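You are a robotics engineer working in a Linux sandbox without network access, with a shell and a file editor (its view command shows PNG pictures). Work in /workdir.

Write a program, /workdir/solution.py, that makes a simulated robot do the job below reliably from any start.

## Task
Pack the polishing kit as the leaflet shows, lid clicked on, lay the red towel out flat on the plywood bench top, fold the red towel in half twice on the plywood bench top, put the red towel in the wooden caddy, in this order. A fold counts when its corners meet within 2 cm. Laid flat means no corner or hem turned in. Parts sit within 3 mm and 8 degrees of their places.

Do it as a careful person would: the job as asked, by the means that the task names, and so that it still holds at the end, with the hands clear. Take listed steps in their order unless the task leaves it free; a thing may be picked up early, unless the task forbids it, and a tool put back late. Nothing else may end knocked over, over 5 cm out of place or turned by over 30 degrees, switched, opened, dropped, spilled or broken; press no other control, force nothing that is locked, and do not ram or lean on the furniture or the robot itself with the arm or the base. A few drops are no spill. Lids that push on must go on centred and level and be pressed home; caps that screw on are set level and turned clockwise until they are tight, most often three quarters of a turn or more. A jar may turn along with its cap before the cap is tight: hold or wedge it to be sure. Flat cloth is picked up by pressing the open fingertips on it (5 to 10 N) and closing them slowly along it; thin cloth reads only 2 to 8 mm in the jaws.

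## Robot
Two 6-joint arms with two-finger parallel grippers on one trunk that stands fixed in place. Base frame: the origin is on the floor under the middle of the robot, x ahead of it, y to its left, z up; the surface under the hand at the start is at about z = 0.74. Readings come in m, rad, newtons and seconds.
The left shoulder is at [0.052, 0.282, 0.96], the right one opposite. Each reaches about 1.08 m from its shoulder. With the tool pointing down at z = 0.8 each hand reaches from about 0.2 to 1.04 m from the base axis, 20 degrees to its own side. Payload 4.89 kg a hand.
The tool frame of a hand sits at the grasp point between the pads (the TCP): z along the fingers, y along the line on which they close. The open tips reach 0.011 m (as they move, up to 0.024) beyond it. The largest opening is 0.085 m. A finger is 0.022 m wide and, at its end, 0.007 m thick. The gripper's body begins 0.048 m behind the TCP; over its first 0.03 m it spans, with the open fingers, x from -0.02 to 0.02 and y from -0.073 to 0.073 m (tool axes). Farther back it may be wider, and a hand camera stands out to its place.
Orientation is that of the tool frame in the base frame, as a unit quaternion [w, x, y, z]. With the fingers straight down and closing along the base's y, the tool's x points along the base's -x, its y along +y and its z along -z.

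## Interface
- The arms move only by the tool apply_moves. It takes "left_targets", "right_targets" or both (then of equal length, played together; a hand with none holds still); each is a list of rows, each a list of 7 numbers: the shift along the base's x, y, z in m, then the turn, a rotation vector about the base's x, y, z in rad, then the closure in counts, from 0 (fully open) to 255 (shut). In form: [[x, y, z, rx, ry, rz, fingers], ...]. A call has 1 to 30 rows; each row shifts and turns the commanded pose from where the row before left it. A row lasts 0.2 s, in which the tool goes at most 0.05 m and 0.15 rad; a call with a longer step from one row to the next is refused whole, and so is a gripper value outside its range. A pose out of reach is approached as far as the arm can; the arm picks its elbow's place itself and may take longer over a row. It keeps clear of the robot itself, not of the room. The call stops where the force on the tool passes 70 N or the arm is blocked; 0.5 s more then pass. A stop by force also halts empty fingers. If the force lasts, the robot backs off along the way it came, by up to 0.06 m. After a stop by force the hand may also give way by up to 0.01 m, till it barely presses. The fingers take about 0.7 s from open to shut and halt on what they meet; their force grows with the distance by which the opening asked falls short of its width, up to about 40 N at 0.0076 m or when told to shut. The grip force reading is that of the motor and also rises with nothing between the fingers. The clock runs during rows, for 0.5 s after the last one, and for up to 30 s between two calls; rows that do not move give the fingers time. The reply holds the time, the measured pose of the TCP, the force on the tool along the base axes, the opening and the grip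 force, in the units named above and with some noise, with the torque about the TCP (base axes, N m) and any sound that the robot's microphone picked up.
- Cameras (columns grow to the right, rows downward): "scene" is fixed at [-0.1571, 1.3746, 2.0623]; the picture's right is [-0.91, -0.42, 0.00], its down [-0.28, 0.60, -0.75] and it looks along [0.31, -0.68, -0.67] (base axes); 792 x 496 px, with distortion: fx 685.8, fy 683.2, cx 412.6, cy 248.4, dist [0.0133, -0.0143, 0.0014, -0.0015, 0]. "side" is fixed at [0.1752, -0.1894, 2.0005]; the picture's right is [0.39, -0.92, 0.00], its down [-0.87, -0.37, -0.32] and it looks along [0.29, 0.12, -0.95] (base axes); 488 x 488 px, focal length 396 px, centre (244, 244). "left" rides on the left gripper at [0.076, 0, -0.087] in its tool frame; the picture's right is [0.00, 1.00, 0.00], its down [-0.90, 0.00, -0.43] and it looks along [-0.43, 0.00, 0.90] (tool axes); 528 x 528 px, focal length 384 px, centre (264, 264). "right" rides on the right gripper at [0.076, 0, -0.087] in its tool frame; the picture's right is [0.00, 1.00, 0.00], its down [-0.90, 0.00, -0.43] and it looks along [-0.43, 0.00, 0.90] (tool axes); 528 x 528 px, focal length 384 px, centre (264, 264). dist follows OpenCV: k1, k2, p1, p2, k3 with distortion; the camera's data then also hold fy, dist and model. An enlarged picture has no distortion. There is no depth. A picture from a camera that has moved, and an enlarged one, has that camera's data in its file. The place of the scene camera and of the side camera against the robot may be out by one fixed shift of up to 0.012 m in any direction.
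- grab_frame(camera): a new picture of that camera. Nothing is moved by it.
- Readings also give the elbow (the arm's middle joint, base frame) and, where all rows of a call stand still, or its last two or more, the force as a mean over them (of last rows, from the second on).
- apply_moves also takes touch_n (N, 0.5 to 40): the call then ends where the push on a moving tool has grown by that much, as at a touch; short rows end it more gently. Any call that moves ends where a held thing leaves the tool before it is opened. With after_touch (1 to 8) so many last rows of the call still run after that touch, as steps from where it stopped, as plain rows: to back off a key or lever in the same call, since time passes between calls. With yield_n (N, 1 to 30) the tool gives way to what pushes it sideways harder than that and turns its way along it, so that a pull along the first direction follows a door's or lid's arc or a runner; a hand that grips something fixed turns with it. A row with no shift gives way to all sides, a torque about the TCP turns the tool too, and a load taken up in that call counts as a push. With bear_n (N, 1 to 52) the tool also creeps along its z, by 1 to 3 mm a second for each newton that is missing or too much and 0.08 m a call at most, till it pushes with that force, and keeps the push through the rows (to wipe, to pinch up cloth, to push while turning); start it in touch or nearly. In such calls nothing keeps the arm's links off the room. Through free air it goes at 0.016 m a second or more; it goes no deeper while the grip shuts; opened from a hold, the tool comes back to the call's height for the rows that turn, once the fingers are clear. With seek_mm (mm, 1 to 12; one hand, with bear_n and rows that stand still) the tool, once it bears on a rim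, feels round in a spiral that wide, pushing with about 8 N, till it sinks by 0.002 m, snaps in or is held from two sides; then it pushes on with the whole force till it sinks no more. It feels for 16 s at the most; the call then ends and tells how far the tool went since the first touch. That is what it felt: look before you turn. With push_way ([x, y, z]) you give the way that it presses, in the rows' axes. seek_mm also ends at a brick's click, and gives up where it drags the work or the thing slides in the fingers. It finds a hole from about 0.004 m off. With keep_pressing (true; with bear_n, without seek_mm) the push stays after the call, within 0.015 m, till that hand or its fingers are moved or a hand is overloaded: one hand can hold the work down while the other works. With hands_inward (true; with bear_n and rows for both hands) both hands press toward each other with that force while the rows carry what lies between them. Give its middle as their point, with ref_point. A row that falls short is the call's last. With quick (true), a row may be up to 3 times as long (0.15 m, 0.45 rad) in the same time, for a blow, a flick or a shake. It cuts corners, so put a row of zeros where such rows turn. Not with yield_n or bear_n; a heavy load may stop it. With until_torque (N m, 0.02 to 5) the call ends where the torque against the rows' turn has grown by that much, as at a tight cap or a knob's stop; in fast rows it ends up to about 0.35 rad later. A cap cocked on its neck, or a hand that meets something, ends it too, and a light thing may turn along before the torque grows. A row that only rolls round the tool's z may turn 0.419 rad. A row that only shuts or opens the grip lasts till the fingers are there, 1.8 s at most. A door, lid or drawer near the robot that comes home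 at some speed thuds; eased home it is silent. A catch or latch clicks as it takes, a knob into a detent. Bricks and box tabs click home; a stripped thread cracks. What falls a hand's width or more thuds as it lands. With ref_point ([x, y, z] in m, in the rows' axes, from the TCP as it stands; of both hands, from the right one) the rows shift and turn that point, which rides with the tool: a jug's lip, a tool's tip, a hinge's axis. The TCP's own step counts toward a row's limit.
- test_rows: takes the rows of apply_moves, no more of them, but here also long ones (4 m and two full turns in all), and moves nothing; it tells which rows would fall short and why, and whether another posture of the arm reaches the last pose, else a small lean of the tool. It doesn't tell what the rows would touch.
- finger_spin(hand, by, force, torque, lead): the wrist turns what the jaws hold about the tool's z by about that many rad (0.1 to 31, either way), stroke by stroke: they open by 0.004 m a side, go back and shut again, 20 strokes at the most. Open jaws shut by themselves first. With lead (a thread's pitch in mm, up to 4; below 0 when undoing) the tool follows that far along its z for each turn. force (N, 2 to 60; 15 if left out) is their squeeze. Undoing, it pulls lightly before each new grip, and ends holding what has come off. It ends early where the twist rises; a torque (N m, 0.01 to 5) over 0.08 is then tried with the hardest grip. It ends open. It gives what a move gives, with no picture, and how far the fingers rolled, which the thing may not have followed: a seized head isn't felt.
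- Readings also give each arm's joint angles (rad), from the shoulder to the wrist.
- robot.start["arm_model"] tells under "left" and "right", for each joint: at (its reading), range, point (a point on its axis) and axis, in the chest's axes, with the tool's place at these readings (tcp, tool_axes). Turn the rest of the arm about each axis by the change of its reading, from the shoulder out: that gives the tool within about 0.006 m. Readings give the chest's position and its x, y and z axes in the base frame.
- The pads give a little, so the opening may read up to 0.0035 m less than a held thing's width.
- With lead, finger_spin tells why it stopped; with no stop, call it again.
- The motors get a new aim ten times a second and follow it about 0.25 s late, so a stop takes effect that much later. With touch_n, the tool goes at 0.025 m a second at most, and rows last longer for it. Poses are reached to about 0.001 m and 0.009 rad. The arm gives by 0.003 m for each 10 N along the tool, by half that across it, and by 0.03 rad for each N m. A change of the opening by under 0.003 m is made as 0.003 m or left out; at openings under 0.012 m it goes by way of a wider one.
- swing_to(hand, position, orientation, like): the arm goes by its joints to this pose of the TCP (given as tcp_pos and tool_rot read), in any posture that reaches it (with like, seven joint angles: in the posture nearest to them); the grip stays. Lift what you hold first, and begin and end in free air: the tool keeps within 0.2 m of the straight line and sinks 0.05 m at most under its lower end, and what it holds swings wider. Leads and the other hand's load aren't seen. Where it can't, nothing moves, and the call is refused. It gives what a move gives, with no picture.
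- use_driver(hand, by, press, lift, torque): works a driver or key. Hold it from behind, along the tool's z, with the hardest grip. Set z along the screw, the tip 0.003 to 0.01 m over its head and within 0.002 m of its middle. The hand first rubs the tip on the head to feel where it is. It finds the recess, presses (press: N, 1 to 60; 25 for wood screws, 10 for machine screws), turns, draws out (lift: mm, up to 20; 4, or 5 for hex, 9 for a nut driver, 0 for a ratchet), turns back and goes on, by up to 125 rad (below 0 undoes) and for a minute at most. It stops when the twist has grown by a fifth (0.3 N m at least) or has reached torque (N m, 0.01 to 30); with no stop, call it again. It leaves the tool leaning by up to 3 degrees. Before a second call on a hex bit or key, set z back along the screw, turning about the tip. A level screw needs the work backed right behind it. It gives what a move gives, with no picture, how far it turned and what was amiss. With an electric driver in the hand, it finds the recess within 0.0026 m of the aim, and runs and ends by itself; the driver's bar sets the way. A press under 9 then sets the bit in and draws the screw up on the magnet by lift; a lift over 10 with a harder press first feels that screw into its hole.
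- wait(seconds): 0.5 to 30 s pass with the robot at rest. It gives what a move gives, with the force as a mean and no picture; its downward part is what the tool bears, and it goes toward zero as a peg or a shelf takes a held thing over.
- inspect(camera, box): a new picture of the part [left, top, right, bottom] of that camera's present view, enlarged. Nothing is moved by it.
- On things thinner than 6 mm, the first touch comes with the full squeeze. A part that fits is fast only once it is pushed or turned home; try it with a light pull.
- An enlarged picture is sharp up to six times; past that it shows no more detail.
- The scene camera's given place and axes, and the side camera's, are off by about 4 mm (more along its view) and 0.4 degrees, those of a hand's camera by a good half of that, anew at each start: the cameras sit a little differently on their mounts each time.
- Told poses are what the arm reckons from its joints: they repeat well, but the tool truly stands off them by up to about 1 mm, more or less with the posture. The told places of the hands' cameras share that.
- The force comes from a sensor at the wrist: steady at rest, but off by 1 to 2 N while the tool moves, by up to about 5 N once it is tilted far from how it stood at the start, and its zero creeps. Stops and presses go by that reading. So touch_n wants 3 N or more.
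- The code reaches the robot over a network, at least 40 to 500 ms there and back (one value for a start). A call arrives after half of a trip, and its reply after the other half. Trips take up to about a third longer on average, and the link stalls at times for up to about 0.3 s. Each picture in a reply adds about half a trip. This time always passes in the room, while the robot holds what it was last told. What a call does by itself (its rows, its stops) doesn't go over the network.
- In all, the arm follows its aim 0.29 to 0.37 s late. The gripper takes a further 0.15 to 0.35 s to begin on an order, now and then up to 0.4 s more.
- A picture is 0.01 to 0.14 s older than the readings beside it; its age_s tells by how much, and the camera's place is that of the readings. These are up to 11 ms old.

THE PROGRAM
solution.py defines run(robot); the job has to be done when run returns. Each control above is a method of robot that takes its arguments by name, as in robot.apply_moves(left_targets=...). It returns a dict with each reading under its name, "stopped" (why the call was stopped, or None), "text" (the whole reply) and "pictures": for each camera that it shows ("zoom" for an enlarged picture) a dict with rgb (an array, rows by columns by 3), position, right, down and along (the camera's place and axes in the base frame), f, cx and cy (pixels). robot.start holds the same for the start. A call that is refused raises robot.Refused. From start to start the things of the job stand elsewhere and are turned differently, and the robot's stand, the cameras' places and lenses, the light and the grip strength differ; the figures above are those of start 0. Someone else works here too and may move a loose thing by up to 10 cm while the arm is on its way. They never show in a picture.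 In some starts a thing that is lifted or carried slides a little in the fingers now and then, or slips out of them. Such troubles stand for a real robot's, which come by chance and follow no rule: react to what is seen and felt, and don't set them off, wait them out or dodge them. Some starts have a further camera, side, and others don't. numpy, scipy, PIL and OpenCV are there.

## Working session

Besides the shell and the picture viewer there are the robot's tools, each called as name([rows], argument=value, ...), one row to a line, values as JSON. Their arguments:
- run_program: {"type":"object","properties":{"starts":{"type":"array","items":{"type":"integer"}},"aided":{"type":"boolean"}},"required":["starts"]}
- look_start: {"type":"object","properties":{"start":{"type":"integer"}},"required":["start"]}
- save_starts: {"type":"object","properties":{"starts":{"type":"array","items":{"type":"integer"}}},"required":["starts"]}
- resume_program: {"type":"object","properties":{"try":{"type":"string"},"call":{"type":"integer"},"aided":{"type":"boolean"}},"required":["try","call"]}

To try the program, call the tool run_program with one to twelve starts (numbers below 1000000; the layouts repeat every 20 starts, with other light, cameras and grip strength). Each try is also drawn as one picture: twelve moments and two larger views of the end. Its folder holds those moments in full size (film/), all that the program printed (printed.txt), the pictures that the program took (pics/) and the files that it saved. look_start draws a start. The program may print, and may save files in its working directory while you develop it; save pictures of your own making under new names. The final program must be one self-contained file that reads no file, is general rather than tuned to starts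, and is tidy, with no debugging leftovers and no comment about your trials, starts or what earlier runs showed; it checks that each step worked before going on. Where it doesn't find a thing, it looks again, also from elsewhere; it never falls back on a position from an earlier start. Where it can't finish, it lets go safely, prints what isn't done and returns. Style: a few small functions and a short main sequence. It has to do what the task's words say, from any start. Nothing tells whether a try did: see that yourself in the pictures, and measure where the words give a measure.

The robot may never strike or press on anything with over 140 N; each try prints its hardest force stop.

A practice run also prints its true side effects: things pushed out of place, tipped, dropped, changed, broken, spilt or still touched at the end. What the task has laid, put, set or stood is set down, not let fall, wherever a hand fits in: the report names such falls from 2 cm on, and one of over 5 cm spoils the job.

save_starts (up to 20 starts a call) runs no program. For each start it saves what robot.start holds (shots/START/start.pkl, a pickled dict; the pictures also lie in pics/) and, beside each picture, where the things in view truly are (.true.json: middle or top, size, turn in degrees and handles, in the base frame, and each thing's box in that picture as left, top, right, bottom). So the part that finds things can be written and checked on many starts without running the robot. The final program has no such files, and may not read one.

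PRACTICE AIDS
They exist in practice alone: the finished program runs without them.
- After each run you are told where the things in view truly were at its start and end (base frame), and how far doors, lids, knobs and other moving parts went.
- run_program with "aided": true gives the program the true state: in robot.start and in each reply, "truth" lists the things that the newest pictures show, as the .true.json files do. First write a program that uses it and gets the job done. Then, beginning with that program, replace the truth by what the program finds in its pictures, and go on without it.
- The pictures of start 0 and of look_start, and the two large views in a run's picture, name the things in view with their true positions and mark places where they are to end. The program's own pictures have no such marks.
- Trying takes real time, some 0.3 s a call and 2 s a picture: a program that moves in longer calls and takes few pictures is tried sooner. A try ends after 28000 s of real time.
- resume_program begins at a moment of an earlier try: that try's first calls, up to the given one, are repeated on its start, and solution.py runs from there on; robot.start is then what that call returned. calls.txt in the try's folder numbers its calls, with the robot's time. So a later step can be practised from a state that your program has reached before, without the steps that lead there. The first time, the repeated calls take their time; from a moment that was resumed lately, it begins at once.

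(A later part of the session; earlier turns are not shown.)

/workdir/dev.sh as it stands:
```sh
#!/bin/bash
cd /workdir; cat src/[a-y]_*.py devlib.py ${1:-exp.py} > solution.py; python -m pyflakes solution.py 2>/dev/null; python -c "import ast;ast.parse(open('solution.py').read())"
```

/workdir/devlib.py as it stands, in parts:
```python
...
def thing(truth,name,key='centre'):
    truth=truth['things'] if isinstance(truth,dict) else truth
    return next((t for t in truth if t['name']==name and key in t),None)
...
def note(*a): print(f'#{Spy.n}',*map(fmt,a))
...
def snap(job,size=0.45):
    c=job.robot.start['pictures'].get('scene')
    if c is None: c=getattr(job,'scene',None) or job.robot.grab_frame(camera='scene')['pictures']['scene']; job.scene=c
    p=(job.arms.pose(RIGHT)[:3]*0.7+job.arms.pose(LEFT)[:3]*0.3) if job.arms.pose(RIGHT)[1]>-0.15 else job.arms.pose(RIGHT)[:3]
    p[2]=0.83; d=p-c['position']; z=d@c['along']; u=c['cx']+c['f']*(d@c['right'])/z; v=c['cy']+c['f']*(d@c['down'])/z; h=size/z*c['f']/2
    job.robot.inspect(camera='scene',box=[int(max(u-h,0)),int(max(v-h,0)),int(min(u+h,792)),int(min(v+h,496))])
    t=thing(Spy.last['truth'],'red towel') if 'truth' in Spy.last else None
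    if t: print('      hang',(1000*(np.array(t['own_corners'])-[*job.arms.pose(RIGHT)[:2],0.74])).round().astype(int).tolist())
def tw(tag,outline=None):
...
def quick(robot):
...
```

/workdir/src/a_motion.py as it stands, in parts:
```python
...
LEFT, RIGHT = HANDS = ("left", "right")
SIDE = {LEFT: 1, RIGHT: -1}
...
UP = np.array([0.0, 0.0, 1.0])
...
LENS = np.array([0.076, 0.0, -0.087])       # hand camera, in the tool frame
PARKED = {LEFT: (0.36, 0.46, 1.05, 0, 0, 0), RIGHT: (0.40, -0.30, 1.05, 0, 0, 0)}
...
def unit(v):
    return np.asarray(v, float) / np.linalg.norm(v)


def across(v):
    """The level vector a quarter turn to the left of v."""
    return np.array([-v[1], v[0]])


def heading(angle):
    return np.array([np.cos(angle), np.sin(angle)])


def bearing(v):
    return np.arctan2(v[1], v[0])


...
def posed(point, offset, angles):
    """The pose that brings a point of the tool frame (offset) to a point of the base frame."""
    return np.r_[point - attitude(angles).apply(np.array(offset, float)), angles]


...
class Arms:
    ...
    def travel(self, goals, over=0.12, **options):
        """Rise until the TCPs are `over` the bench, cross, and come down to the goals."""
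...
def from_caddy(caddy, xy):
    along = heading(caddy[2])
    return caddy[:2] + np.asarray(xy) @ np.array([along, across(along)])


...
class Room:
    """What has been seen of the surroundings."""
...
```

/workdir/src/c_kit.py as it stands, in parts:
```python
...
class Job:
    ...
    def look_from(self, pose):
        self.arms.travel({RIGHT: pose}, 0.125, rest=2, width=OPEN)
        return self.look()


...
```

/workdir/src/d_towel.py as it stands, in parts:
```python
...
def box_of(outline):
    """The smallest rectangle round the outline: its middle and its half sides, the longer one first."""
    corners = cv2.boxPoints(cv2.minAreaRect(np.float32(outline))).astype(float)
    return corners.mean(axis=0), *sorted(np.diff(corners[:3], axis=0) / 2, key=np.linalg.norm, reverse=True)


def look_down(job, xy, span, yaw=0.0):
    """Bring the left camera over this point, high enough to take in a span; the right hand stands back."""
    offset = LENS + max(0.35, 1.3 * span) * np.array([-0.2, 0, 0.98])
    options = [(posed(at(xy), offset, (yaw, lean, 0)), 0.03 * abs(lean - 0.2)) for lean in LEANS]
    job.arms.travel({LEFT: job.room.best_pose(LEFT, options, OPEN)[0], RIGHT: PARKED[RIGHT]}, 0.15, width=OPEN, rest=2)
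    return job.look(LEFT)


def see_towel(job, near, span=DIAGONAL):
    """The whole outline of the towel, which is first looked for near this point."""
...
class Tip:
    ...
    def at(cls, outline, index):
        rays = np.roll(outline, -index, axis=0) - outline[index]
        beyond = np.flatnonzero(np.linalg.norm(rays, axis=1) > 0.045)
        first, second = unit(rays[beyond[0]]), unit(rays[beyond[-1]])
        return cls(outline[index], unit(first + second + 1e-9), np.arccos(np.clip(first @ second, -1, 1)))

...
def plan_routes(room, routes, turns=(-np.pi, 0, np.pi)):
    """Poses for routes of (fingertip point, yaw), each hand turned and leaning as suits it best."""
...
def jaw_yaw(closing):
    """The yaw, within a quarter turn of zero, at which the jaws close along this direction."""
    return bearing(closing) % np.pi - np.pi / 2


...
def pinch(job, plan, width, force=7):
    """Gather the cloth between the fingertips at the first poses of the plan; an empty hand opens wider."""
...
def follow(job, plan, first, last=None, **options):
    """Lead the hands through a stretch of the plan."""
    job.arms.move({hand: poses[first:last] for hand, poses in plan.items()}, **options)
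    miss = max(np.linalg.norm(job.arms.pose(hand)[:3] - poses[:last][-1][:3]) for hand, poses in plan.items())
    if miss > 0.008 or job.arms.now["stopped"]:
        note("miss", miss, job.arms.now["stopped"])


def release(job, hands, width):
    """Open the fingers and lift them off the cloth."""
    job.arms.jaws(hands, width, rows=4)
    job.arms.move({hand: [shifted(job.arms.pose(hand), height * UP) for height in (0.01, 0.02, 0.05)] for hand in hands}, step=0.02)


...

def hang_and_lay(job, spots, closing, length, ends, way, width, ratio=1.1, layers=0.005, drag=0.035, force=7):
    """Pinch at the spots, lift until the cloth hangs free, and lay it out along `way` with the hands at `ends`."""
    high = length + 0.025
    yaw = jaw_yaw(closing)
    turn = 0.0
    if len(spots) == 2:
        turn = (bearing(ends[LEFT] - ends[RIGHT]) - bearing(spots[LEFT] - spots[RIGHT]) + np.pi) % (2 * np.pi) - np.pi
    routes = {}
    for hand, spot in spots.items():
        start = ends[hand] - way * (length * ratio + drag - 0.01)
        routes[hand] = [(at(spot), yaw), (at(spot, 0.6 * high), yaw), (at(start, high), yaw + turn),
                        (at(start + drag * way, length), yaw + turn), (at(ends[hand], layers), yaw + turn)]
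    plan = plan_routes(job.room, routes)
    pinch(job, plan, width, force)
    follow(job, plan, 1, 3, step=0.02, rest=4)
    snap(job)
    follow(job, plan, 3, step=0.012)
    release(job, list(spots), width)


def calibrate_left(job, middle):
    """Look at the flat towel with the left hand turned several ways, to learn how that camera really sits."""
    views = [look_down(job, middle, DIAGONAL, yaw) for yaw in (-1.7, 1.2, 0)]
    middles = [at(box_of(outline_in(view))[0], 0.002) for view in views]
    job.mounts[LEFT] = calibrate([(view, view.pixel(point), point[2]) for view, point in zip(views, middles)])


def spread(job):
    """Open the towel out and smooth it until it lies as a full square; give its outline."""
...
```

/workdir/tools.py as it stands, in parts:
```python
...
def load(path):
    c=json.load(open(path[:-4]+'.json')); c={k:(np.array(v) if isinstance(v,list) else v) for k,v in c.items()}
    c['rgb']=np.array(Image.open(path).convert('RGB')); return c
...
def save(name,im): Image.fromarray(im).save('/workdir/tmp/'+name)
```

run_program(starts=[1,7,8,11,17,19,10,9], aided=true)

```text
start 1: the program ran to its end; ended at 218 s after 79 calls; force stops 0; side effects: none; picture: runs/026_start1/film.png
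truly, at the start (base frame, m): wooden caddy middle [0.749, -0.358, 0.755], turned -2.0 degrees; wax tin middle [0.777, -0.127, 0.755], turned -88.0 degrees; round waxing brush middle [0.739, -0.043, 0.776], turned 24.0 degrees; phial of polish middle [0.561, -0.261, 0.776], turned -47.0 degrees; carnauba stick middle [0.521, -0.15, 0.765], turned 50.0 degrees; tin lid middle [0.668, -0.132, 0.745], turned -139.0 degrees; red towel middle [0.634, 0.195, 0.744], its own corners [[0.594, 0.167, 0.742], [0.493, 0.013, 0.741], [0.634, 0.237, 0.742], [0.787, 0.369, 0.741]], 68% lying open; plywood bench top top [0.79, -0.035, 0.74], turned -90.0 degrees; wooden caddy top [0.748, -0.395, 0.745], turned -2.0 degrees
truly, at the end (base frame, m): wooden caddy middle [0.749, -0.358, 0.755], turned -2.0 degrees; wax tin middle [0.777, -0.127, 0.755], turned -88.0 degrees; round waxing brush middle [0.739, -0.043, 0.776], turned 24.0 degrees; phial of polish middle [0.561, -0.261, 0.776], turned -47.0 degrees; carnauba stick middle [0.521, -0.15, 0.765], turned 50.0 degrees; tin lid middle [0.668, -0.132, 0.745], turned -139.0 degrees; red towel middle [0.747, -0.387, 0.762], its own corners [[0.834, -0.364, 0.746], [0.757, -0.375, 0.746], [0.763, -0.371, 0.747], [0.823, -0.373, 0.746]], 17% lying open; plywood bench top top [0.79, -0.035, 0.74], turned -90.0 degrees; wooden caddy top [0.748, -0.395, 0.745], turned -2.0 degrees; leaflet middle [1.002, -0.187, 0.873], turned -87.0 degrees
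#12 pinch 0.008 ('l', 0.0024, 0.0015)
#40 TW flat open 1.000 top 6 01,12,23,30,02,13: 327 328 325 326 461 463 box 326 x 324 fill 0.962 area 0.959
      hang [[230, 208, 27], [-21, -1, 27], [-7, -23, 26], [241, 187, 28]]
#53 TW fold1 open 0.520 top 13 01,12,23,30,02,13: 328 5 328 6 331 325 box 326 x 163 fill 0.974 area 0.491
#53 variant 0.065 1
#54 plan 0.004 (-0.046, [-0.88, -0.0])
#58 pinch 0 ('r', 0.0038, 0.0016)
#59 miss 0.042 None
      hang [[-33, 78, 5], [-60, -8, 1], [-54, 5, 1], [-41, 65, 5]]
#65 TW fold2 open 0.240 top 30 01,12,23,30,02,13: 88 7 74 7 81 81 box 167 x 164 fill 0.893 area 0.231
       [[0, 0, 2], [-37, -80, 1], [-32, -75, 3], [-1, -7, 1]]
#70 pinch 0 ('r', 0.0095, 0.0057)
      hang [[88, 14, 63], [7, 5, 77], [16, 11, 81], [79, 8, 62]]
      hang [[86, 34, 6], [9, 17, 6], [18, 21, 6], [77, 20, 6]]
#79 TW tray open 0.170 top 51 01,12,23,30,02,13: 77 7 60 14 71 66 
       [[0, 0, 6], [-77, -11, 6], [-71, -7, 7], [-11, -9, 6]]

start 7: the program ran to its end; ended at 195 s after 79 calls; force stops 0; side effects: none; picture: runs/026_start7/film.png
truly, at the start (base frame, m): wooden caddy middle [0.691, -0.268, 0.755], turned -91.0 degrees; wax tin middle [0.771, -0.011, 0.755], turned 172.0 degrees; round waxing brush middle [0.864, -0.079, 0.776], turned -67.0 degrees; phial of polish middle [0.599, -0.038, 0.776], turned 176.0 degrees; carnauba stick middle [0.666, -0.061, 0.765], turned 42.0 degrees; tin lid middle [0.766, -0.098, 0.745], turned 88.0 degrees; red towel middle [0.695, 0.205, 0.744], its own corners [[0.652, 0.18, 0.742], [0.539, 0.035, 0.741], [0.698, 0.247, 0.742], [0.861, 0.366, 0.741]], 68% lying open; plywood bench top top [0.84, 0.015, 0.74], turned -90.0 degrees; wooden caddy top [0.655, -0.268, 0.745],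 turned -91.0 degrees
truly, at the end (base frame, m): wooden caddy middle [0.692, -0.268, 0.755], turned -91.0 degrees; wax tin middle [0.771, -0.011, 0.755], turned 172.0 degrees; round waxing brush middle [0.864, -0.079, 0.776], turned -67.0 degrees; phial of polish middle [0.599, -0.038, 0.776], turned 176.0 degrees; carnauba stick middle [0.653, -0.095, 0.751], turned -21.0 degrees; tin lid middle [0.766, -0.098, 0.745], turned 88.0 degrees; red towel middle [0.65, -0.262, 0.757], its own corners [[0.635, -0.313, 0.746], [0.611, -0.35, 0.748], [0.605, -0.363, 0.746], [0.608, -0.292, 0.746]], 23% lying open; plywood bench top top [0.84, 0.015, 0.74], turned -90.0 degrees; wooden caddy top [0.655, -0.268, 0.745], turned -91.0 degrees
#12 pinch 0.008 ('r', 0.0024, 0.0015)
#40 TW flat open 0.990 top 6 01,12,23,30,02,13: 327 327 329 327 461 465 box 326 x 323 fill 0.962 area 0.957
      hang [[223, 212, 26], [-17, -10, 25], [-3, -27, 26], [230, 202, 26]]
#53 TW fold1 open 0.520 top 14 01,12,23,30,02,13: 329 4 328 5 330 327 box 327 x 163 fill 0.972 area 0.489
#53 variant 0.050 1
#54 plan -0.043 (-0.093, [-0.88, -0.0])
#58 pinch 0 ('r', 0.0071, 0.0021)
#59 miss 0.091 None
      hang [[-37, 81, 3], [-80, 17, 3], [-99, 0, 1], [-33, 77, 1]]
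#61 miss 0.164 None
#65 TW fold2 open 0.260 top 37 01,12,23,30,02,13: 88 24 111 5 112 87 box 171 x 168 fill 0.890 area 0.243
       [[0, 0, 3], [-50, -73, 3], [-68, -89, 1], [4, -4, 1]]
#70 pinch 0 ('r', 0.0077, 0.0048)
#72 miss 0.008 None
      hang [[-4, -14, 21], [-29, -66, 62], [-18, -70, 37], [-29, -22, 32]]
      hang [[-7, -46, 6], [-35, -75, 8], [-40, -90, 6], [-33, -25, 6]]
#79 TW tray open 0.230 top 42 01,12,23,30,02,13: 44 14 71 34 58 58 
       [[0, 0, 6], [-24, -37, 8], [-30, -50, 6], [-27, 21, 6]]

start 8: the program ran to its end; ended at 250 s after 88 calls; force stops 0; side effects: none; picture: runs/026_start8/film.png
truly, at the start (base frame, m): wooden caddy middle [0.721, -0.292, 0.755], turned 104.0 degrees; wax tin middle [0.878, -0.03, 0.755], turned -172.0 degrees; round waxing brush middle [0.534, -0.042, 0.776], turned -161.0 degrees; phial of polish middle [0.717, 0.006, 0.776], turned 72.0 degrees; carnauba stick middle [0.634, -0.023, 0.765], turned -69.0 degrees; tin lid middle [0.731, -0.092, 0.745], turned 98.0 degrees; red towel middle [0.719, 0.257, 0.744], its own corners [[0.676, 0.234, 0.742], [0.555, 0.095, 0.741], [0.725, 0.299, 0.742], [0.893, 0.409, 0.741]], 67% lying open; plywood bench top top [0.84, 0.015, 0.74], turned -90.0 degrees; wooden caddy top [0.757, -0.283, 0.745], turned 104.0 degrees
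truly, at the end (base frame, m): wooden caddy middle [0.721, -0.292, 0.755], turned 104.0 degrees; wax tin middle [0.878, -0.03, 0.755], turned -172.0 degrees; round waxing brush middle [0.534, -0.042, 0.776], turned -161.0 degrees; phial of polish middle [0.717, 0.006, 0.776], turned 72.0 degrees; carnauba stick middle [0.634, -0.023, 0.765], turned -69.0 degrees; tin lid middle [0.731, -0.092, 0.745], turned 98.0 degrees; red towel middle [0.779, -0.276, 0.761], its own corners [[0.756, -0.277, 0.746], [0.709, -0.246, 0.746], [0.662, -0.263, 0.746], [0.765, -0.218, 0.746]], 21% lying open; plywood bench top top [0.84, 0.015, 0.74], turned -90.0 degrees; wooden caddy top [0.757, -0.283, 0.745], turned 104.0 degrees; leaflet middle [1.041, -0.075, 0.873], turned -95.0 degrees
#12 pinch 0.008 ('l', 0.0028, 0.0011)
#47 TW flat open 0.990 top 9 01,12,23,30,02,13: 326 325 329 326 461 462 box 325 x 324 fill 0.961 area 0.958
      hang [[227, 200, 26], [-24, -10, 28], [-15, -24, 28], [236, 186, 26]]
#60 TW fold1 open 0.520 top 17 01,12,23,30,02,13: 328 1 329 5 328 329 box 327 x 163 fill 0.965 area 0.485
#60 variant 0.050 1
#61 plan -0.043 (-0.093, [-0.87, -0.0])
#65 pinch 0 ('r', 0.0101, 0.0013)
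#66 miss 0.092 None
      hang [[-62, 71, 1], [-107, 24, 2], [-172, -75, 1], [27, 117, 1]]
#68 miss 0.163 None
#74 TW fold2 open 0.320 top 47 01,12,23,30,02,13: 67 117 277 100 184 165 box 273 x 162 fill 0.708 area 0.297
       [[0, 0, 3], [-47, -49, 2], [-110, -148, 1], [89, 46, 1]]
#79 pinch 0 ('r', 0.008, 0.003)
      hang [[-1, 4, 25], [-39, 13, 77], [-78, 5, 27], [1, 64, 6]]
      hang [[-1, 5, 6], [-40, 22, 8], [-91, 17, 6], [6, 63, 6]]
#88 TW tray open 0.210 top 60 01,12,23,30,02,13: 56 49 112 59 95 62 
       [[0, 0, 6], [-47, 31, 6], [-94, 14, 6], [9, 59, 6]]

start 11: the program ran to its end; ended at 232 s after 79 calls; force stops 0; side effects: none; picture: runs/026_start11/film.png
truly, at the start (base frame, m): wooden caddy middle [0.684, -0.364, 0.755], turned -31.0 degrees; wax tin middle [0.761, -0.022, 0.755], turned -90.0 degrees; round waxing brush middle [0.59, -0.049, 0.776], turned 129.0 degrees; phial of polish middle [0.5, -0.086, 0.776], turned -31.0 degrees; carnauba stick middle [0.521, -0.033, 0.765], turned -73.0 degrees; tin lid middle [0.789, -0.106, 0.745], turned 138.0 degrees; red towel middle [0.668, 0.24, 0.744], its own corners [[0.622, 0.222, 0.742], [0.485, 0.099, 0.741], [0.678, 0.28, 0.742], [0.858, 0.37, 0.741]], 68% lying open; plywood bench top top [0.79, 0.015, 0.74], turned -90.0 degrees; wooden caddy top [0.665, -0.395, 0.745], turned -31.0 degrees
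truly, at the end (base frame, m): wooden caddy middle [0.684, -0.364, 0.755], turned -31.0 degrees; wax tin middle [0.761, -0.022, 0.755], turned -90.0 degrees; round waxing brush middle [0.59, -0.049, 0.776], turned 129.0 degrees; phial of polish middle [0.5, -0.086, 0.776], turned -31.0 degrees; carnauba stick middle [0.521, -0.033, 0.765], turned -73.0 degrees; tin lid middle [0.789, -0.106, 0.745], turned 138.0 degrees; red towel middle [0.592, -0.4, 0.762], its own corners [[0.634, -0.415, 0.787], [0.607, -0.411, 0.777], [0.621, -0.409, 0.774], [0.63, -0.413, 0.785]], 13% lying open; plywood bench top top [0.79, 0.015, 0.74], turned -90.0 degrees; wooden caddy top [0.665, -0.395, 0.745], turned -31.0 degrees; leaflet middle [1.024, -0.179, 0.873], turned -89.0 degrees
#12 pinch 0.008 ('l', 0.0027, 0.0011)
#40 TW flat open 0.990 top 6 01,12,23,30,02,13: 327 327 326 326 459 464 box 327 x 326 fill 0.961 area 0.966
      hang [[237, 197, 35], [-8, -22, 26], [-5, -32, 28], [243, 180, 28]]
#53 TW fold1 open 0.510 top 21 01,12,23,30,02,13: 327 9 325 11 334 319 box 335 x 164 fill 0.943 area 0.490
#53 variant 0.065 0
#54 plan 0.004 (-0.046, [-0.89, -0.0])
#58 pinch 0 ('r', 0.0036, 0.0022)
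#59 miss 0.044 None
      hang [[-24, 70, 1], [-66, 42, 4], [-66, 34, 1], [-45, 59, 1]]
#65 TW fold2 open 0.240 top 28 01,12,23,30,02,13: 21 1 18 2 20 19 box 168 x 165 fill 0.938 area 0.247
       [[0, 0, 2], [-4, -21, 1], [-3, -20, 1], [2, -2, 1]]
#70 pinch 0 ('r', 0.0063, 0.0027)
      hang [[36, 5, 233], [8, 5, 218], [14, 15, 221], [33, 0, 222]]
      hang [[36, 6, 32], [11, 6, 18], [21, 17, 23], [34, 0, 22]]
#79 TW tray open 0.130 top 54 01,12,23,30,02,13: 27 14 9 4 14 23 
       [[0, 0, 47], [-27, 4, 37], [-13, 6, 34], [-4, 2, 45]]

start 17: the program ran to its end; ended at 203 s after 76 calls; force stops 0; side effects: none; picture: runs/026_start17/film.png
truly, at the start (base frame, m): wooden caddy middle [0.683, -0.376, 0.755], turned 18.0 degrees; wax tin middle [0.778, -0.05, 0.755], turned -3.0 degrees; round waxing brush middle [0.584, -0.071, 0.776], turned -38.0 degrees; phial of polish middle [0.485, -0.05, 0.776], turned -170.0 degrees; carnauba stick middle [0.6, -0.148, 0.765], turned -24.0 degrees; tin lid middle [0.693, -0.005, 0.745], turned 99.0 degrees; red towel middle [0.629, 0.244, 0.744], its own corners [[0.595, 0.209, 0.742], [0.524, 0.039, 0.741], [0.621, 0.285, 0.742], [0.746, 0.443, 0.741]], 68% lying open; plywood bench top top [0.79, 0.015, 0.74], turned -90.0 degrees; wooden caddy top [0.694, -0.412, 0.745], turned 18.0 degrees
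truly, at the end (base frame, m): wooden caddy middle [0.683, -0.376, 0.755], turned 18.0 degrees; wax tin middle [0.778, -0.05, 0.755], turned -3.0 degrees; round waxing brush middle [0.584, -0.071, 0.776], turned -38.0 degrees; phial of polish middle [0.485, -0.05, 0.776], turned -170.0 degrees; carnauba stick middle [0.6, -0.148, 0.765], turned -24.0 degrees; tin lid middle [0.693, -0.005, 0.745], turned 99.0 degrees; red towel middle [0.693, -0.413, 0.762], its own corners [[0.753, -0.329, 0.746], [0.72, -0.384, 0.746], [0.742, -0.385, 0.746], [0.747, -0.345, 0.746]], 18% lying open; plywood bench top top [0.79, 0.015, 0.74], turned -90.0 degrees; wooden caddy top [0.694, -0.412, 0.745], turned 18.0 degrees
#37 TW flat open 0.990 top 7 01,12,23,30,02,13: 327 325 327 325 458 465 box 326 x 326 fill 0.953 area 0.957
      hang [[228, 209, 27], [-18, -10, 28], [-15, -22, 33], [238, 184, 27]]
#50 TW fold1 open 0.520 top 18 01,12,23,30,02,13: 329 12 329 6 335 323 box 331 x 163 fill 0.959 area 0.489
#50 variant 0.065 1
#51 plan 0.004 (-0.046, [-0.88, -0.0])
#55 pinch 0 ('r', 0.0032, 0.0021)
#56 miss 0.043 None
      hang [[-17, 70, 1], [-76, 27, 7], [-70, 39, 1], [-37, 62, 1]]
#62 TW fold2 open 0.230 top 37 01,12,23,30,02,13: 36 9 27 6 29 35 box 167 x 165 fill 0.884 area 0.231
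       [[0, 0, 1], [-28, -24, 1], [-19, -23, 1], [3, -6, 1]]
#67 pinch 0 ('r', 0.0096, 0.0036)
      hang [[54, 38, 57], [30, 21, 44], [42, 22, 47], [59, 38, 57]]
      hang [[45, 66, 6], [17, 23, 6], [40, 23, 6], [41, 63, 6]]
#76 TW tray open 0.180 top 54 01,12,23,30,02,13: 64 22 40 17 57 47 
       [[0, 0, 6], [-33, -55, 6], [-11, -56, 6], [-6, -16, 6]]

start 19: the program crashed; ended at 173 s after 63 calls; force stops 0; side effects: none; picture: runs/026_start19/film.png
truly, at the start (base frame, m): wooden caddy middle [0.667, -0.376, 0.755], turned 23.0 degrees; wax tin middle [0.714, 0.014, 0.755], turned -94.0 degrees; round waxing brush middle [0.522, -0.03, 0.776], turned -92.0 degrees; phial of polish middle [0.481, -0.14, 0.776], turned 170.0 degrees; carnauba stick middle [0.776, -0.118, 0.765], turned -22.0 degrees; tin lid middle [0.812, -0.054, 0.745], turned 85.0 degrees; red towel middle [0.653, 0.263, 0.744], its own corners [[0.607, 0.245, 0.742], [0.471, 0.121, 0.741], [0.663, 0.303, 0.742], [0.843, 0.394, 0.741]], 68% lying open; plywood bench top top [0.79, 0.015, 0.74], turned -90.0 degrees; wooden caddy top [0.681, -0.41, 0.745], turned 23.0 degrees; leaflet middle [1.001, -0.209, 0.873], turned -96.0 degrees
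truly, at the end (base frame, m): wooden caddy middle [0.667, -0.376, 0.755], turned 23.0 degrees; wax tin middle [0.714, 0.014, 0.755], turned -94.0 degrees; round waxing brush middle [0.522, -0.03, 0.776], turned -92.0 degrees; phial of polish middle [0.481, -0.14, 0.776], turned 170.0 degrees; carnauba stick middle [0.776, -0.118, 0.765], turned -22.0 degrees; tin lid middle [0.812, -0.054, 0.745], turned 85.0 degrees; red towel middle [0.722, 0.196, 0.76], its own corners [[0.706, 0.279, 0.741], [0.655, 0.227, 0.743], [0.648, 0.216, 0.741], [0.677, 0.256, 0.743]], 17% lying open; plywood bench top top [0.79, 0.015, 0.74], turned -90.0 degrees; wooden caddy top [0.681, -0.41, 0.745], turned 23.0 degrees
#9 ! apply_moves stopped in row 7 (right hand): the held thing left the tool; the commanded pose is now the measured one []
#9 miss 0.001 stopped in row 7 (right hand): the held thing left the tool; the commanded pose is now the measured one
#35 TW flat open 1.000 top 3 01,12,23,30,02,13: 326 327 327 326 459 465 box 328 x 322 fill 0.956 area 0.953
      hang [[227, 209, 27], [-9, -14, 28], [-5, -25, 26], [237, 196, 27]]
#48 TW fold1 open 0.520 top 19 01,12,23,30,02,13: 324 3 322 29 325 321 box 327 x 161 fill 0.966 area 0.481
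#48 variant 0.050 0
#49 plan -0.006 (-0.056, [-0.88, -0.0])
#53 pinch 0 ('r', 0.006, 0.0024)
#54 miss 0.056 None
      hang [[-11, 81, 9], [-65, 24, 5], [-69, 16, 1], [-38, 54, 5]]
#56 miss 0.200 None
#60 TW fold2 open 0.170 top 71 01,12,23,30,02,13: 72 13 49 37 85 36 box 164 x 134 fill 0.755 area 0.157
       [[0, 0, 1], [-51, -52, 3], [-58, -63, 1], [-29, -23, 3]]
#61 plan 0.006 (-0.044, [-1.88, -0.0])
#63 short [-21.4 -33.4 101.9]
Traceback (most recent call last):
  File "solution.py", line 1158, in run
    pinch(job,plan,0.05,12); follow(job,plan,1,3,step=0.02,rest=3); snap(job,0.35); follow(job,plan,3,step=0.012); snap(job,0.35); release(job,[RIGHT],0.05)
    ~~~~~^^^^^^^^^^^^^^^^^^
  File "solution.py", line 970, in pinch
    press_on(job, {hand: plan[hand][0] for hand in empty}, width + wider, force)
    ~~~~~~~~^^^^^^^^^^^^^^^^^^^^^^^^^^^^^^^^^^^^^^^^^^^^^^^^^^^^^^^^^^^^^^^^^^^^
  File "solution.py", line 956, in press_on
    raise Trouble("a hand does not get to its place on the towel")
<run_path>.Trouble: a hand does not get to its place on the towel

start 10: the program crashed; ended at 80 s after 31 calls; force stops 0; side effects: none; picture: runs/026_start10/film.png
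truly, at the start (base frame, m): wooden caddy middle [0.634, -0.356, 0.755], turned 8.0 degrees; wax tin middle [0.715, -0.032, 0.755], turned 105.0 degrees; round waxing brush middle [0.514, -0.144, 0.776], turned 138.0 degrees; phial of polish middle [0.372, 0.093, 0.776], turned 69.0 degrees; carnauba stick middle [0.446, -0.052, 0.765], turned 125.0 degrees; tin lid middle [0.661, -0.138, 0.745], turned 99.0 degrees; red towel middle [0.558, 0.226, 0.744], its own corners [[0.532, 0.184, 0.742], [0.494, 0.005, 0.741], [0.543, 0.265, 0.742], [0.636, 0.444, 0.741]], 68% lying open; plywood bench top top [0.69, 0.015, 0.74], turned -90.0 degrees; wooden caddy top [0.639, -0.392, 0.745], turned 8.0 degrees; leaflet middle [0.907, -0.124, 0.873], turned -94.0 degrees
truly, at the end (base frame, m): wooden caddy middle [0.634, -0.356, 0.755], turned 8.0 degrees; wax tin middle [0.715, -0.032, 0.755], turned 105.0 degrees; round waxing brush middle [0.514, -0.144, 0.776], turned 138.0 degrees; phial of polish middle [0.372, 0.093, 0.776], turned 69.0 degrees; carnauba stick middle [0.446, -0.052, 0.765], turned 125.0 degrees; tin lid middle [0.661, -0.138, 0.745], turned 99.0 degrees; red towel middle [0.568, 0.222, 0.743], its own corners [[0.352, 0.304, 0.741], [0.492, 0.014, 0.752], [0.783, 0.144, 0.741], [0.64, 0.431, 0.741]], 93% lying open; plywood bench top top [0.69, 0.015, 0.74], turned -90.0 degrees; wooden caddy top [0.639, -0.392, 0.745], turned 8.0 degrees
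#12 pinch 0.008 ('l', 0.002, 0.0013) ('r', 0.0026, 0.0017)
Traceback (most recent call last):
  File "solution.py", line 1136, in run
    outline=spread(job); m=box_of(outline)[0]
  File "solution.py", line 1061, in spread
    outline = see_towel(job, middle)
  File "solution.py", line 878, in see_towel
    raise Trouble("cannot see the whole towel")
<run_path>.Trouble: cannot see the whole towel

start 9: the program ran to its end; ended at 194 s after 74 calls; force stops 0; side effects: none; picture: runs/026_start9/film.png
truly, at the start (base frame, m): wooden caddy middle [0.824, -0.503, 0.755], turned 8.0 degrees; wax tin middle [0.898, -0.139, 0.755], turned 18.0 degrees; round waxing brush middle [0.986, -0.274, 0.776], turned -80.0 degrees; phial of polish middle [0.831, -0.218, 0.776], turned -137.0 degrees; carnauba stick middle [0.74, -0.26, 0.765], turned 18.0 degrees; tin lid middle [0.795, -0.093, 0.745], turned -3.0 degrees; red towel middle [0.753, 0.137, 0.744], its own corners [[0.709, 0.117, 0.742], [0.581, -0.015, 0.741], [0.761, 0.179, 0.742], [0.935, 0.28, 0.741]], 68% lying open; plywood bench top top [0.89, -0.085, 0.74], turned -90.0 degrees; wooden caddy top [0.829, -0.54, 0.745], turned 8.0 degrees
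truly, at the end (base frame, m): wooden caddy middle [0.824, -0.503, 0.755], turned 8.0 degrees; wax tin middle [0.898, -0.139, 0.755], turned 18.0 degrees; round waxing brush middle [0.986, -0.274, 0.776], turned -80.0 degrees; phial of polish middle [0.838, -0.256, 0.754], turned -168.0 degrees; carnauba stick middle [0.74, -0.26, 0.765], turned 18.0 degrees; tin lid middle [0.795, -0.093, 0.745], turned -3.0 degrees; red towel middle [0.84, -0.545, 0.76], its own corners [[0.874, -0.465, 0.746], [0.767, -0.515, 0.746], [0.758, -0.545, 0.746], [0.889, -0.539, 0.746]], 20% lying open; plywood bench top top [0.89, -0.085, 0.74], turned -90.0 degrees; wooden caddy top [0.829, -0.54, 0.745], turned 8.0 degrees; leaflet middle [1.124, -0.261, 0.873], turned -91.0 degrees
#35 TW flat open 0.990 top 6 01,12,23,30,02,13: 326 327 327 326 459 465 box 326 x 325 fill 0.955 area 0.956
      hang [[232, 202, 25], [-20, -5, 25], [-8, -25, 26], [242, 187, 25]]
#48 TW fold1 open 0.510 top 17 01,12,23,30,02,13: 325 6 325 29 328 323 box 329 x 163 fill 0.961 area 0.486
#48 variant 0.065 1
#49 plan -0.070 (-0.12, [-0.87, -0.0])
#53 pinch 0 ('r', 0.0057, 0.0017)
#54 miss 0.123 None
      hang [[5, 116, 4], [-105, 17, 3], [-108, 8, 1], [17, 87, 1]]
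#56 miss 0.123 None
#60 TW fold2 open 0.270 top 35 01,12,23,30,02,13: 156 8 149 30 164 142 box 190 x 166 fill 0.869 area 0.258
       [[0, 0, 15], [-120, -101, 3], [-123, -109, 1], [4, -30, 1]]
#61 plan 0.020 (-0.03, [0.62, -0.0])
#65 pinch 0 ('r', 0.0075, 0.0062)
      hang [[65, 29, 25], [-37, 20, 22], [-41, 16, 17], [58, 3, 23]]
      hang [[42, 68, 6], [-55, 25, 7], [-67, -2, 10], [59, 1, 6]]
#74 TW tray open 0.200 top 50 01,12,23,30,02,13: 118 31 131 75 140 124 
       [[0, 0, 6], [-107, -50, 6], [-116, -80, 6], [15, -74, 6]]
```

```bash
cd /workdir && cat sheet.py grid.py && ls runs/026_start19/pics runs/026_start10/pics
```

```text
import sys,glob
from PIL import Image,ImageDraw
# usage: sheet.py rundir pattern cols size [from [to]]
run=sorted(glob.glob(f'/workdir/runs/{sys.argv[1]}*'))[-1]
pats=sys.argv[2].split(','); cols=int(sys.argv[3]); sz=int(sys.argv[4])
lo=int(sys.argv[5]) if len(sys.argv)>5 else 1; hi=int(sys.argv[6]) if len(sys.argv)>6 else 9999
fs=sorted(f for p in pats for f in glob.glob(f'{run}/pics/*{p}*.png') if lo<=int(f.split('/')[-1].split('_')[0])<=hi)
W=Image.new('RGB',(cols*sz,sz*((len(fs)+cols-1)//cols)))
for i,f in enumerate(fs):
    im=Image.open(f).convert('RGB'); im.thumbnail((sz,sz)); ImageDraw.Draw(im).text((3,3),f.split('/')[-1][:-4],fill=(0,255,255)); W.paste(im,((i%cols)*sz,(i//cols)*sz))
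W.save('/workdir/tmp/sheet.png'); print(run,len(fs),W.size)
import sys,glob
from PIL import Image,ImageDraw
# usage: grid.py runprefix pats size [skip]  -> one row per run
runs=sorted(r for p in sys.argv[1].split(',') for r in glob.glob(f'/workdir/runs/{p}*')); sz=int(sys.argv[3]); skip=int(sys.argv[4]) if len(sys.argv)>4 else 0
rows=[sorted(f for p in sys.argv[2].split(',') for f in glob.glob(f'{r}/pics/*{p}*.png') if not f.split('/')[-1].startswith('000'))[skip:][:int(sys.argv[5]) if len(sys.argv)>5 else 99] for r in runs]
W=Image.new('RGB',(sz*max(map(len,rows)),sz*len(rows)))
for j,fs in enumerate(rows):
  for i,f in enumerate(fs):
    im=Image.open(f).convert('RGB')
    if 'zoom' not in f: im=im.crop((84,0,444,360))
    im=im.resize((sz,int(sz*im.size[1]/im.size[0]))); ImageDraw.Draw(im).text((3,3),f.split('/')[-3][4:]+' '+f.split('/')[-1][:-4],fill=(0,255,255)); W.paste(im,(i*sz,j*sz))
W.save('/workdir/tmp/sheet.png'); print(W.size)
runs/026_start10/pics:
000_left.json
000_left.png
000_right.json
000_right.png
000_scene.json
000_scene.png
000_side.json
000_side.png
001_scene.json
001_scene.png
003_left.json
003_left.png
024_left.json
024_left.png
034_left.json
034_left.png
036_left.json
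036_left.png
039_left.json
039_left.png
041_left.json
041_left.png

runs/026_start19/pics:
000_left.json
000_left.png
000_right.json
000_right.png
000_scene.json
000_scene.png
000_side.json
000_side.png
001_scene.json
001_scene.png
003_left.json
003_left.png
017_left.json
017_left.png
027_left.json
027_left.png
036_left.json
036_left.png
039_left.json
039_left.png
042_left.json
042_left.png
044_left.json
044_left.png
047_left.json
047_left.png
055_zoom.json
055_zoom.png
062_left.json
062_left.png
065_left.json
065_left.png
074_zoom.json
074_zoom.png
080_left.json
080_left.png
```

```bash
cd /workdir && cat > pick.py <<'EOF'
import sys,glob
from PIL import Image,ImageDraw
# usage: pick.py cols size run:num[:crop] ...
cols,sz=int(sys.argv[1]),int(sys.argv[2]); it=sys.argv[3:]
W=Image.new('RGB',(cols*sz,sz*((len(it)+cols-1)//cols)))
for i,s in enumerate(it):
    r,n,*c=s.split(':'); f=[f for f in sorted(glob.glob(f'/workdir/runs/{r.replace("_","_start")}/pics/{n}*.png'))][0]
    im=Image.open(f).convert('RGB')
    if c: im=im.crop((84,0,444,360))
    im=im.resize((sz,int(sz*im.size[1]/im.size[0])),Image.LANCZOS); ImageDraw.Draw(im).text((3,3),s,fill=(0,255,255)); W.paste(im,((i%cols)*sz,(i//cols)*sz))
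W.save('/workdir/tmp/sheet.png')
EOF
ls runs/026_start9/pics runs/026_start11/pics | grep png | tr '\n' ' '; python pick.py 4 380 026_19:055 026_19:062:c 026_9:055 026_9:062:c 026_10:034 026_10:036 026_10:039 026_10:041
```

```text
000_left.png 000_right.png 000_scene.png 000_side.png 001_scene.png 003_left.png 024_left.png 034_left.png 043_left.png 046_left.png 049_left.png 051_left.png 054_left.png 062_zoom.png 069_left.png 071_left.png 081_zoom.png 087_left.png 097_zoom.png 100_zoom.png 104_right.png 000_left.png 000_right.png 000_scene.png 000_side.png 001_scene.png 003_left.png 017_left.png 027_left.png 036_left.png 039_left.png 041_left.png 044_left.png 046_left.png 055_zoom.png 062_left.png 064_left.png 074_zoom.png 080_left.png 091_zoom.png 093_zoom.png 098_right.png 
```

View /workdir/tmp/sheet.png

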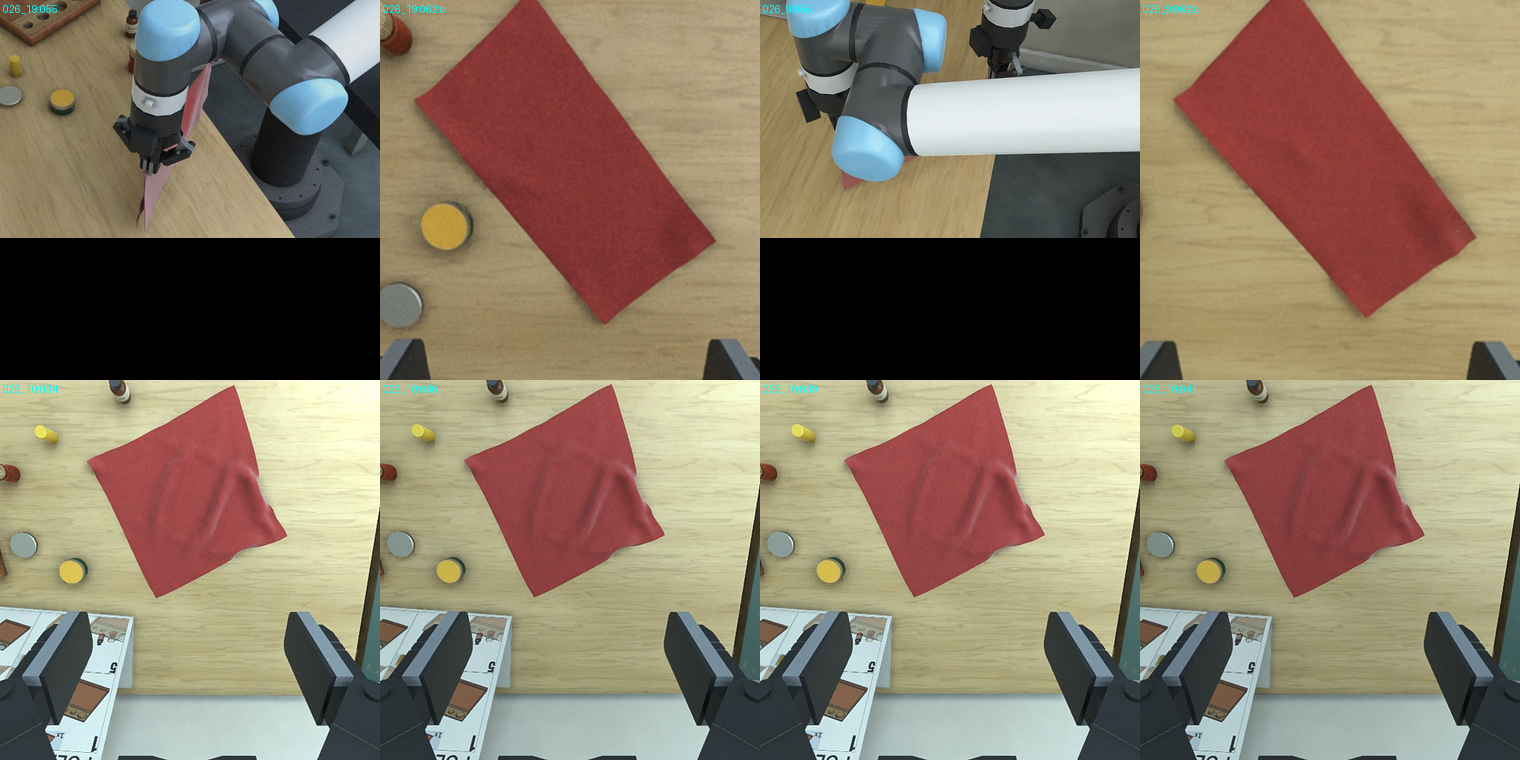

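```bash
cd /workdir
python - <<'EOF'
s=open('src/d_towel.py').read()
a=s.index('def hang_and_lay'); b=s.index('def calibrate_left')
s=s[:a]+'''def lay_route(spot, closing, length, end, way, floor=0.0, run=0.08):
    """From a pinch up until the cloth hangs free, then forward along `way` and down to the end.

    The hem is first brushed backward over a nearly level run, so that it cannot tuck under.
    """
    yaw = jaw_yaw(closing)
    turned = yaw + (bearing(way) - bearing(closing) + np.pi / 2) % np.pi - np.pi / 2
    start = end - (run + 1.05 * (length - 0.04)) * way
    hanging = [(at(start + share * run * way, floor + length + over), turned)
               for share, over in [(-0.25, 0.025), (0.25, -0.002), (0.62, -0.012), (1, -0.035)]]
    return [(at(spot), yaw), (at(spot, 0.6 * length), yaw), *hanging, (at(end, floor + 0.006), turned)]


def hang_and_lay(job, routes, width, force):
    plan = plan_routes(job.room, routes)
    pinch(job, plan, width, force)
    follow(job, plan, 1, -4, step=0.02, rest=4)
    snap(job)
    follow(job, plan, -4, step=0.012)
    release(job, list(plan), width)


'''+s[b:]
s=s.replace("max(0.35, 1.3 * span)","max(0.35, 1.35 * span)").replace("[-0.2, 0, 0.98]","[-0.22, 0, 0.975]")
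open('src/d_towel.py','w').write(s)
EOF
cat > exp.py <<'EOF'
def fold_once(job,outline,home):
    m,a,b=box_of(outline); line=max((a,-a,b,-b),key=lambda v:v[1]); u=unit(line)
    way=np.array([-1.0,0]); half=np.linalg.norm(line)-0.02
    hang_and_lay(job,{h:lay_route(m+SIDE[h]*half*u,across(u),0.155,home+0.065*way+(0,SIDE[h]*half),way) for h in HANDS},0.04,7)
def run(robot):
    job=quick(robot); room=job.room; arms=job.arms
    seed=int(robot.start['left_tcp_pos'][0]*1e4)
    outline=spread(job); m=box_of(outline)[0]
    calibrate_left(job,m); outline=see_towel(job,m); tw('flat',outline)
    home=np.array([room.front+0.15,max(p[0][1] for p in room.places.values())+0.21])
    fold_once(job,outline,home)
    outline=see_towel(job,home,0.36); tw('fold1',outline); m,a,b=box_of(outline); A=unit(a)*np.sign(a[1])
    W=(0.05,0.065)[seed%2]; note('variant',W)
    L=0.163-W/2+0.012
    hang_and_lay(job,{LEFT:lay_route(m,A,L,home-0.13*A,-A,0.003)},W,12)
    outline=see_towel(job,home-0.06*A,0.25); c=tw('fold2',outline); m,a,b=box_of(outline)
    arms.travel({LEFT:PARKED[LEFT]},0.15)
    tray=from_caddy(room.caddy,(0,-0.037))
    out=max((a,-a,b,-b),key=lambda v:-v@A); spot=m+out-0.012*unit(out)
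    way=max((heading(room.caddy[2]+k*np.pi/2) for k in (0,2,3)),key=lambda v:v@out)
    route=lay_route(spot,out,L,tray+0.07*way,way,0.008)
    route[2:2]=[(route[1][0]+0.12*UP,route[1][1]),(route[2][0]+0.03*UP,route[2][1])]
    note('way',way)
    hang_and_lay(job,{RIGHT:route},0.05,7)
    job.look_from(posed(at(tray),LENS+0.35*np.array([-0.2,0,0.98]),(0,0,0))); tw('tray')
EOF
./dev.sh; cat > tmp/fake.py <<'EOF'
from vis import *
import json,pickle
def room_of(n):
    tr=json.load(open(f'/workdir/shots/{n}/pics/000_scene.true.json')); T=lambda n,k='centre':thing(tr,n,k)
    room=Room(); b=T('plywood bench top','top'); room.front=b['top'][0]-0.34; room.wall=b['top'][1]-0.595; room.leaflet=room.front+0.45
    c=T('wooden caddy'); room.caddy=np.array([*c['centre'][:2],np.radians(c['yaw'])])
    return room,T
EOF
cat vis.py; ls shots/0/pics
```

```text
import sys; sys.path.insert(0,'/workdir')
from tools import *
import glob as _g
for f in sorted(_g.glob('/workdir/src/[a-y]_*.py')): exec(compile(open(f).read(),f,'exec'))
np.set_printoptions(precision=4,suppress=True,linewidth=170)
TN=dict(zip(['wax tin','tin lid','round waxing brush','phial of polish','carnauba stick'],KIT))
def logs(pat='011'):
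    for r in sorted(_g.glob(f'/workdir/runs/{pat}*')):
        s=int(r.split('start')[1]); yield s,truth(s),pickle.load(open(r+'/log.pkl','rb'))
PAL=dict(wood=(200,170,110),pale=(255,255,200),tray=(150,80,40),towel=(255,0,120),yellow=(255,255,0),grey=(180,200,255),black=(0,0,0),red=(255,0,0),brown=(70,30,0),green=(0,160,0))
def classes(v): return sum(v.shares[k][...,None]*np.array(c) for k,c in PAL.items()).astype(np.uint8)
000_left.json
000_left.png
000_left.true.json
000_right.json
000_right.png
000_right.true.json
000_scene.json
000_scene.png
000_scene.true.json
000_side.json
000_side.png
000_side.true.json
```

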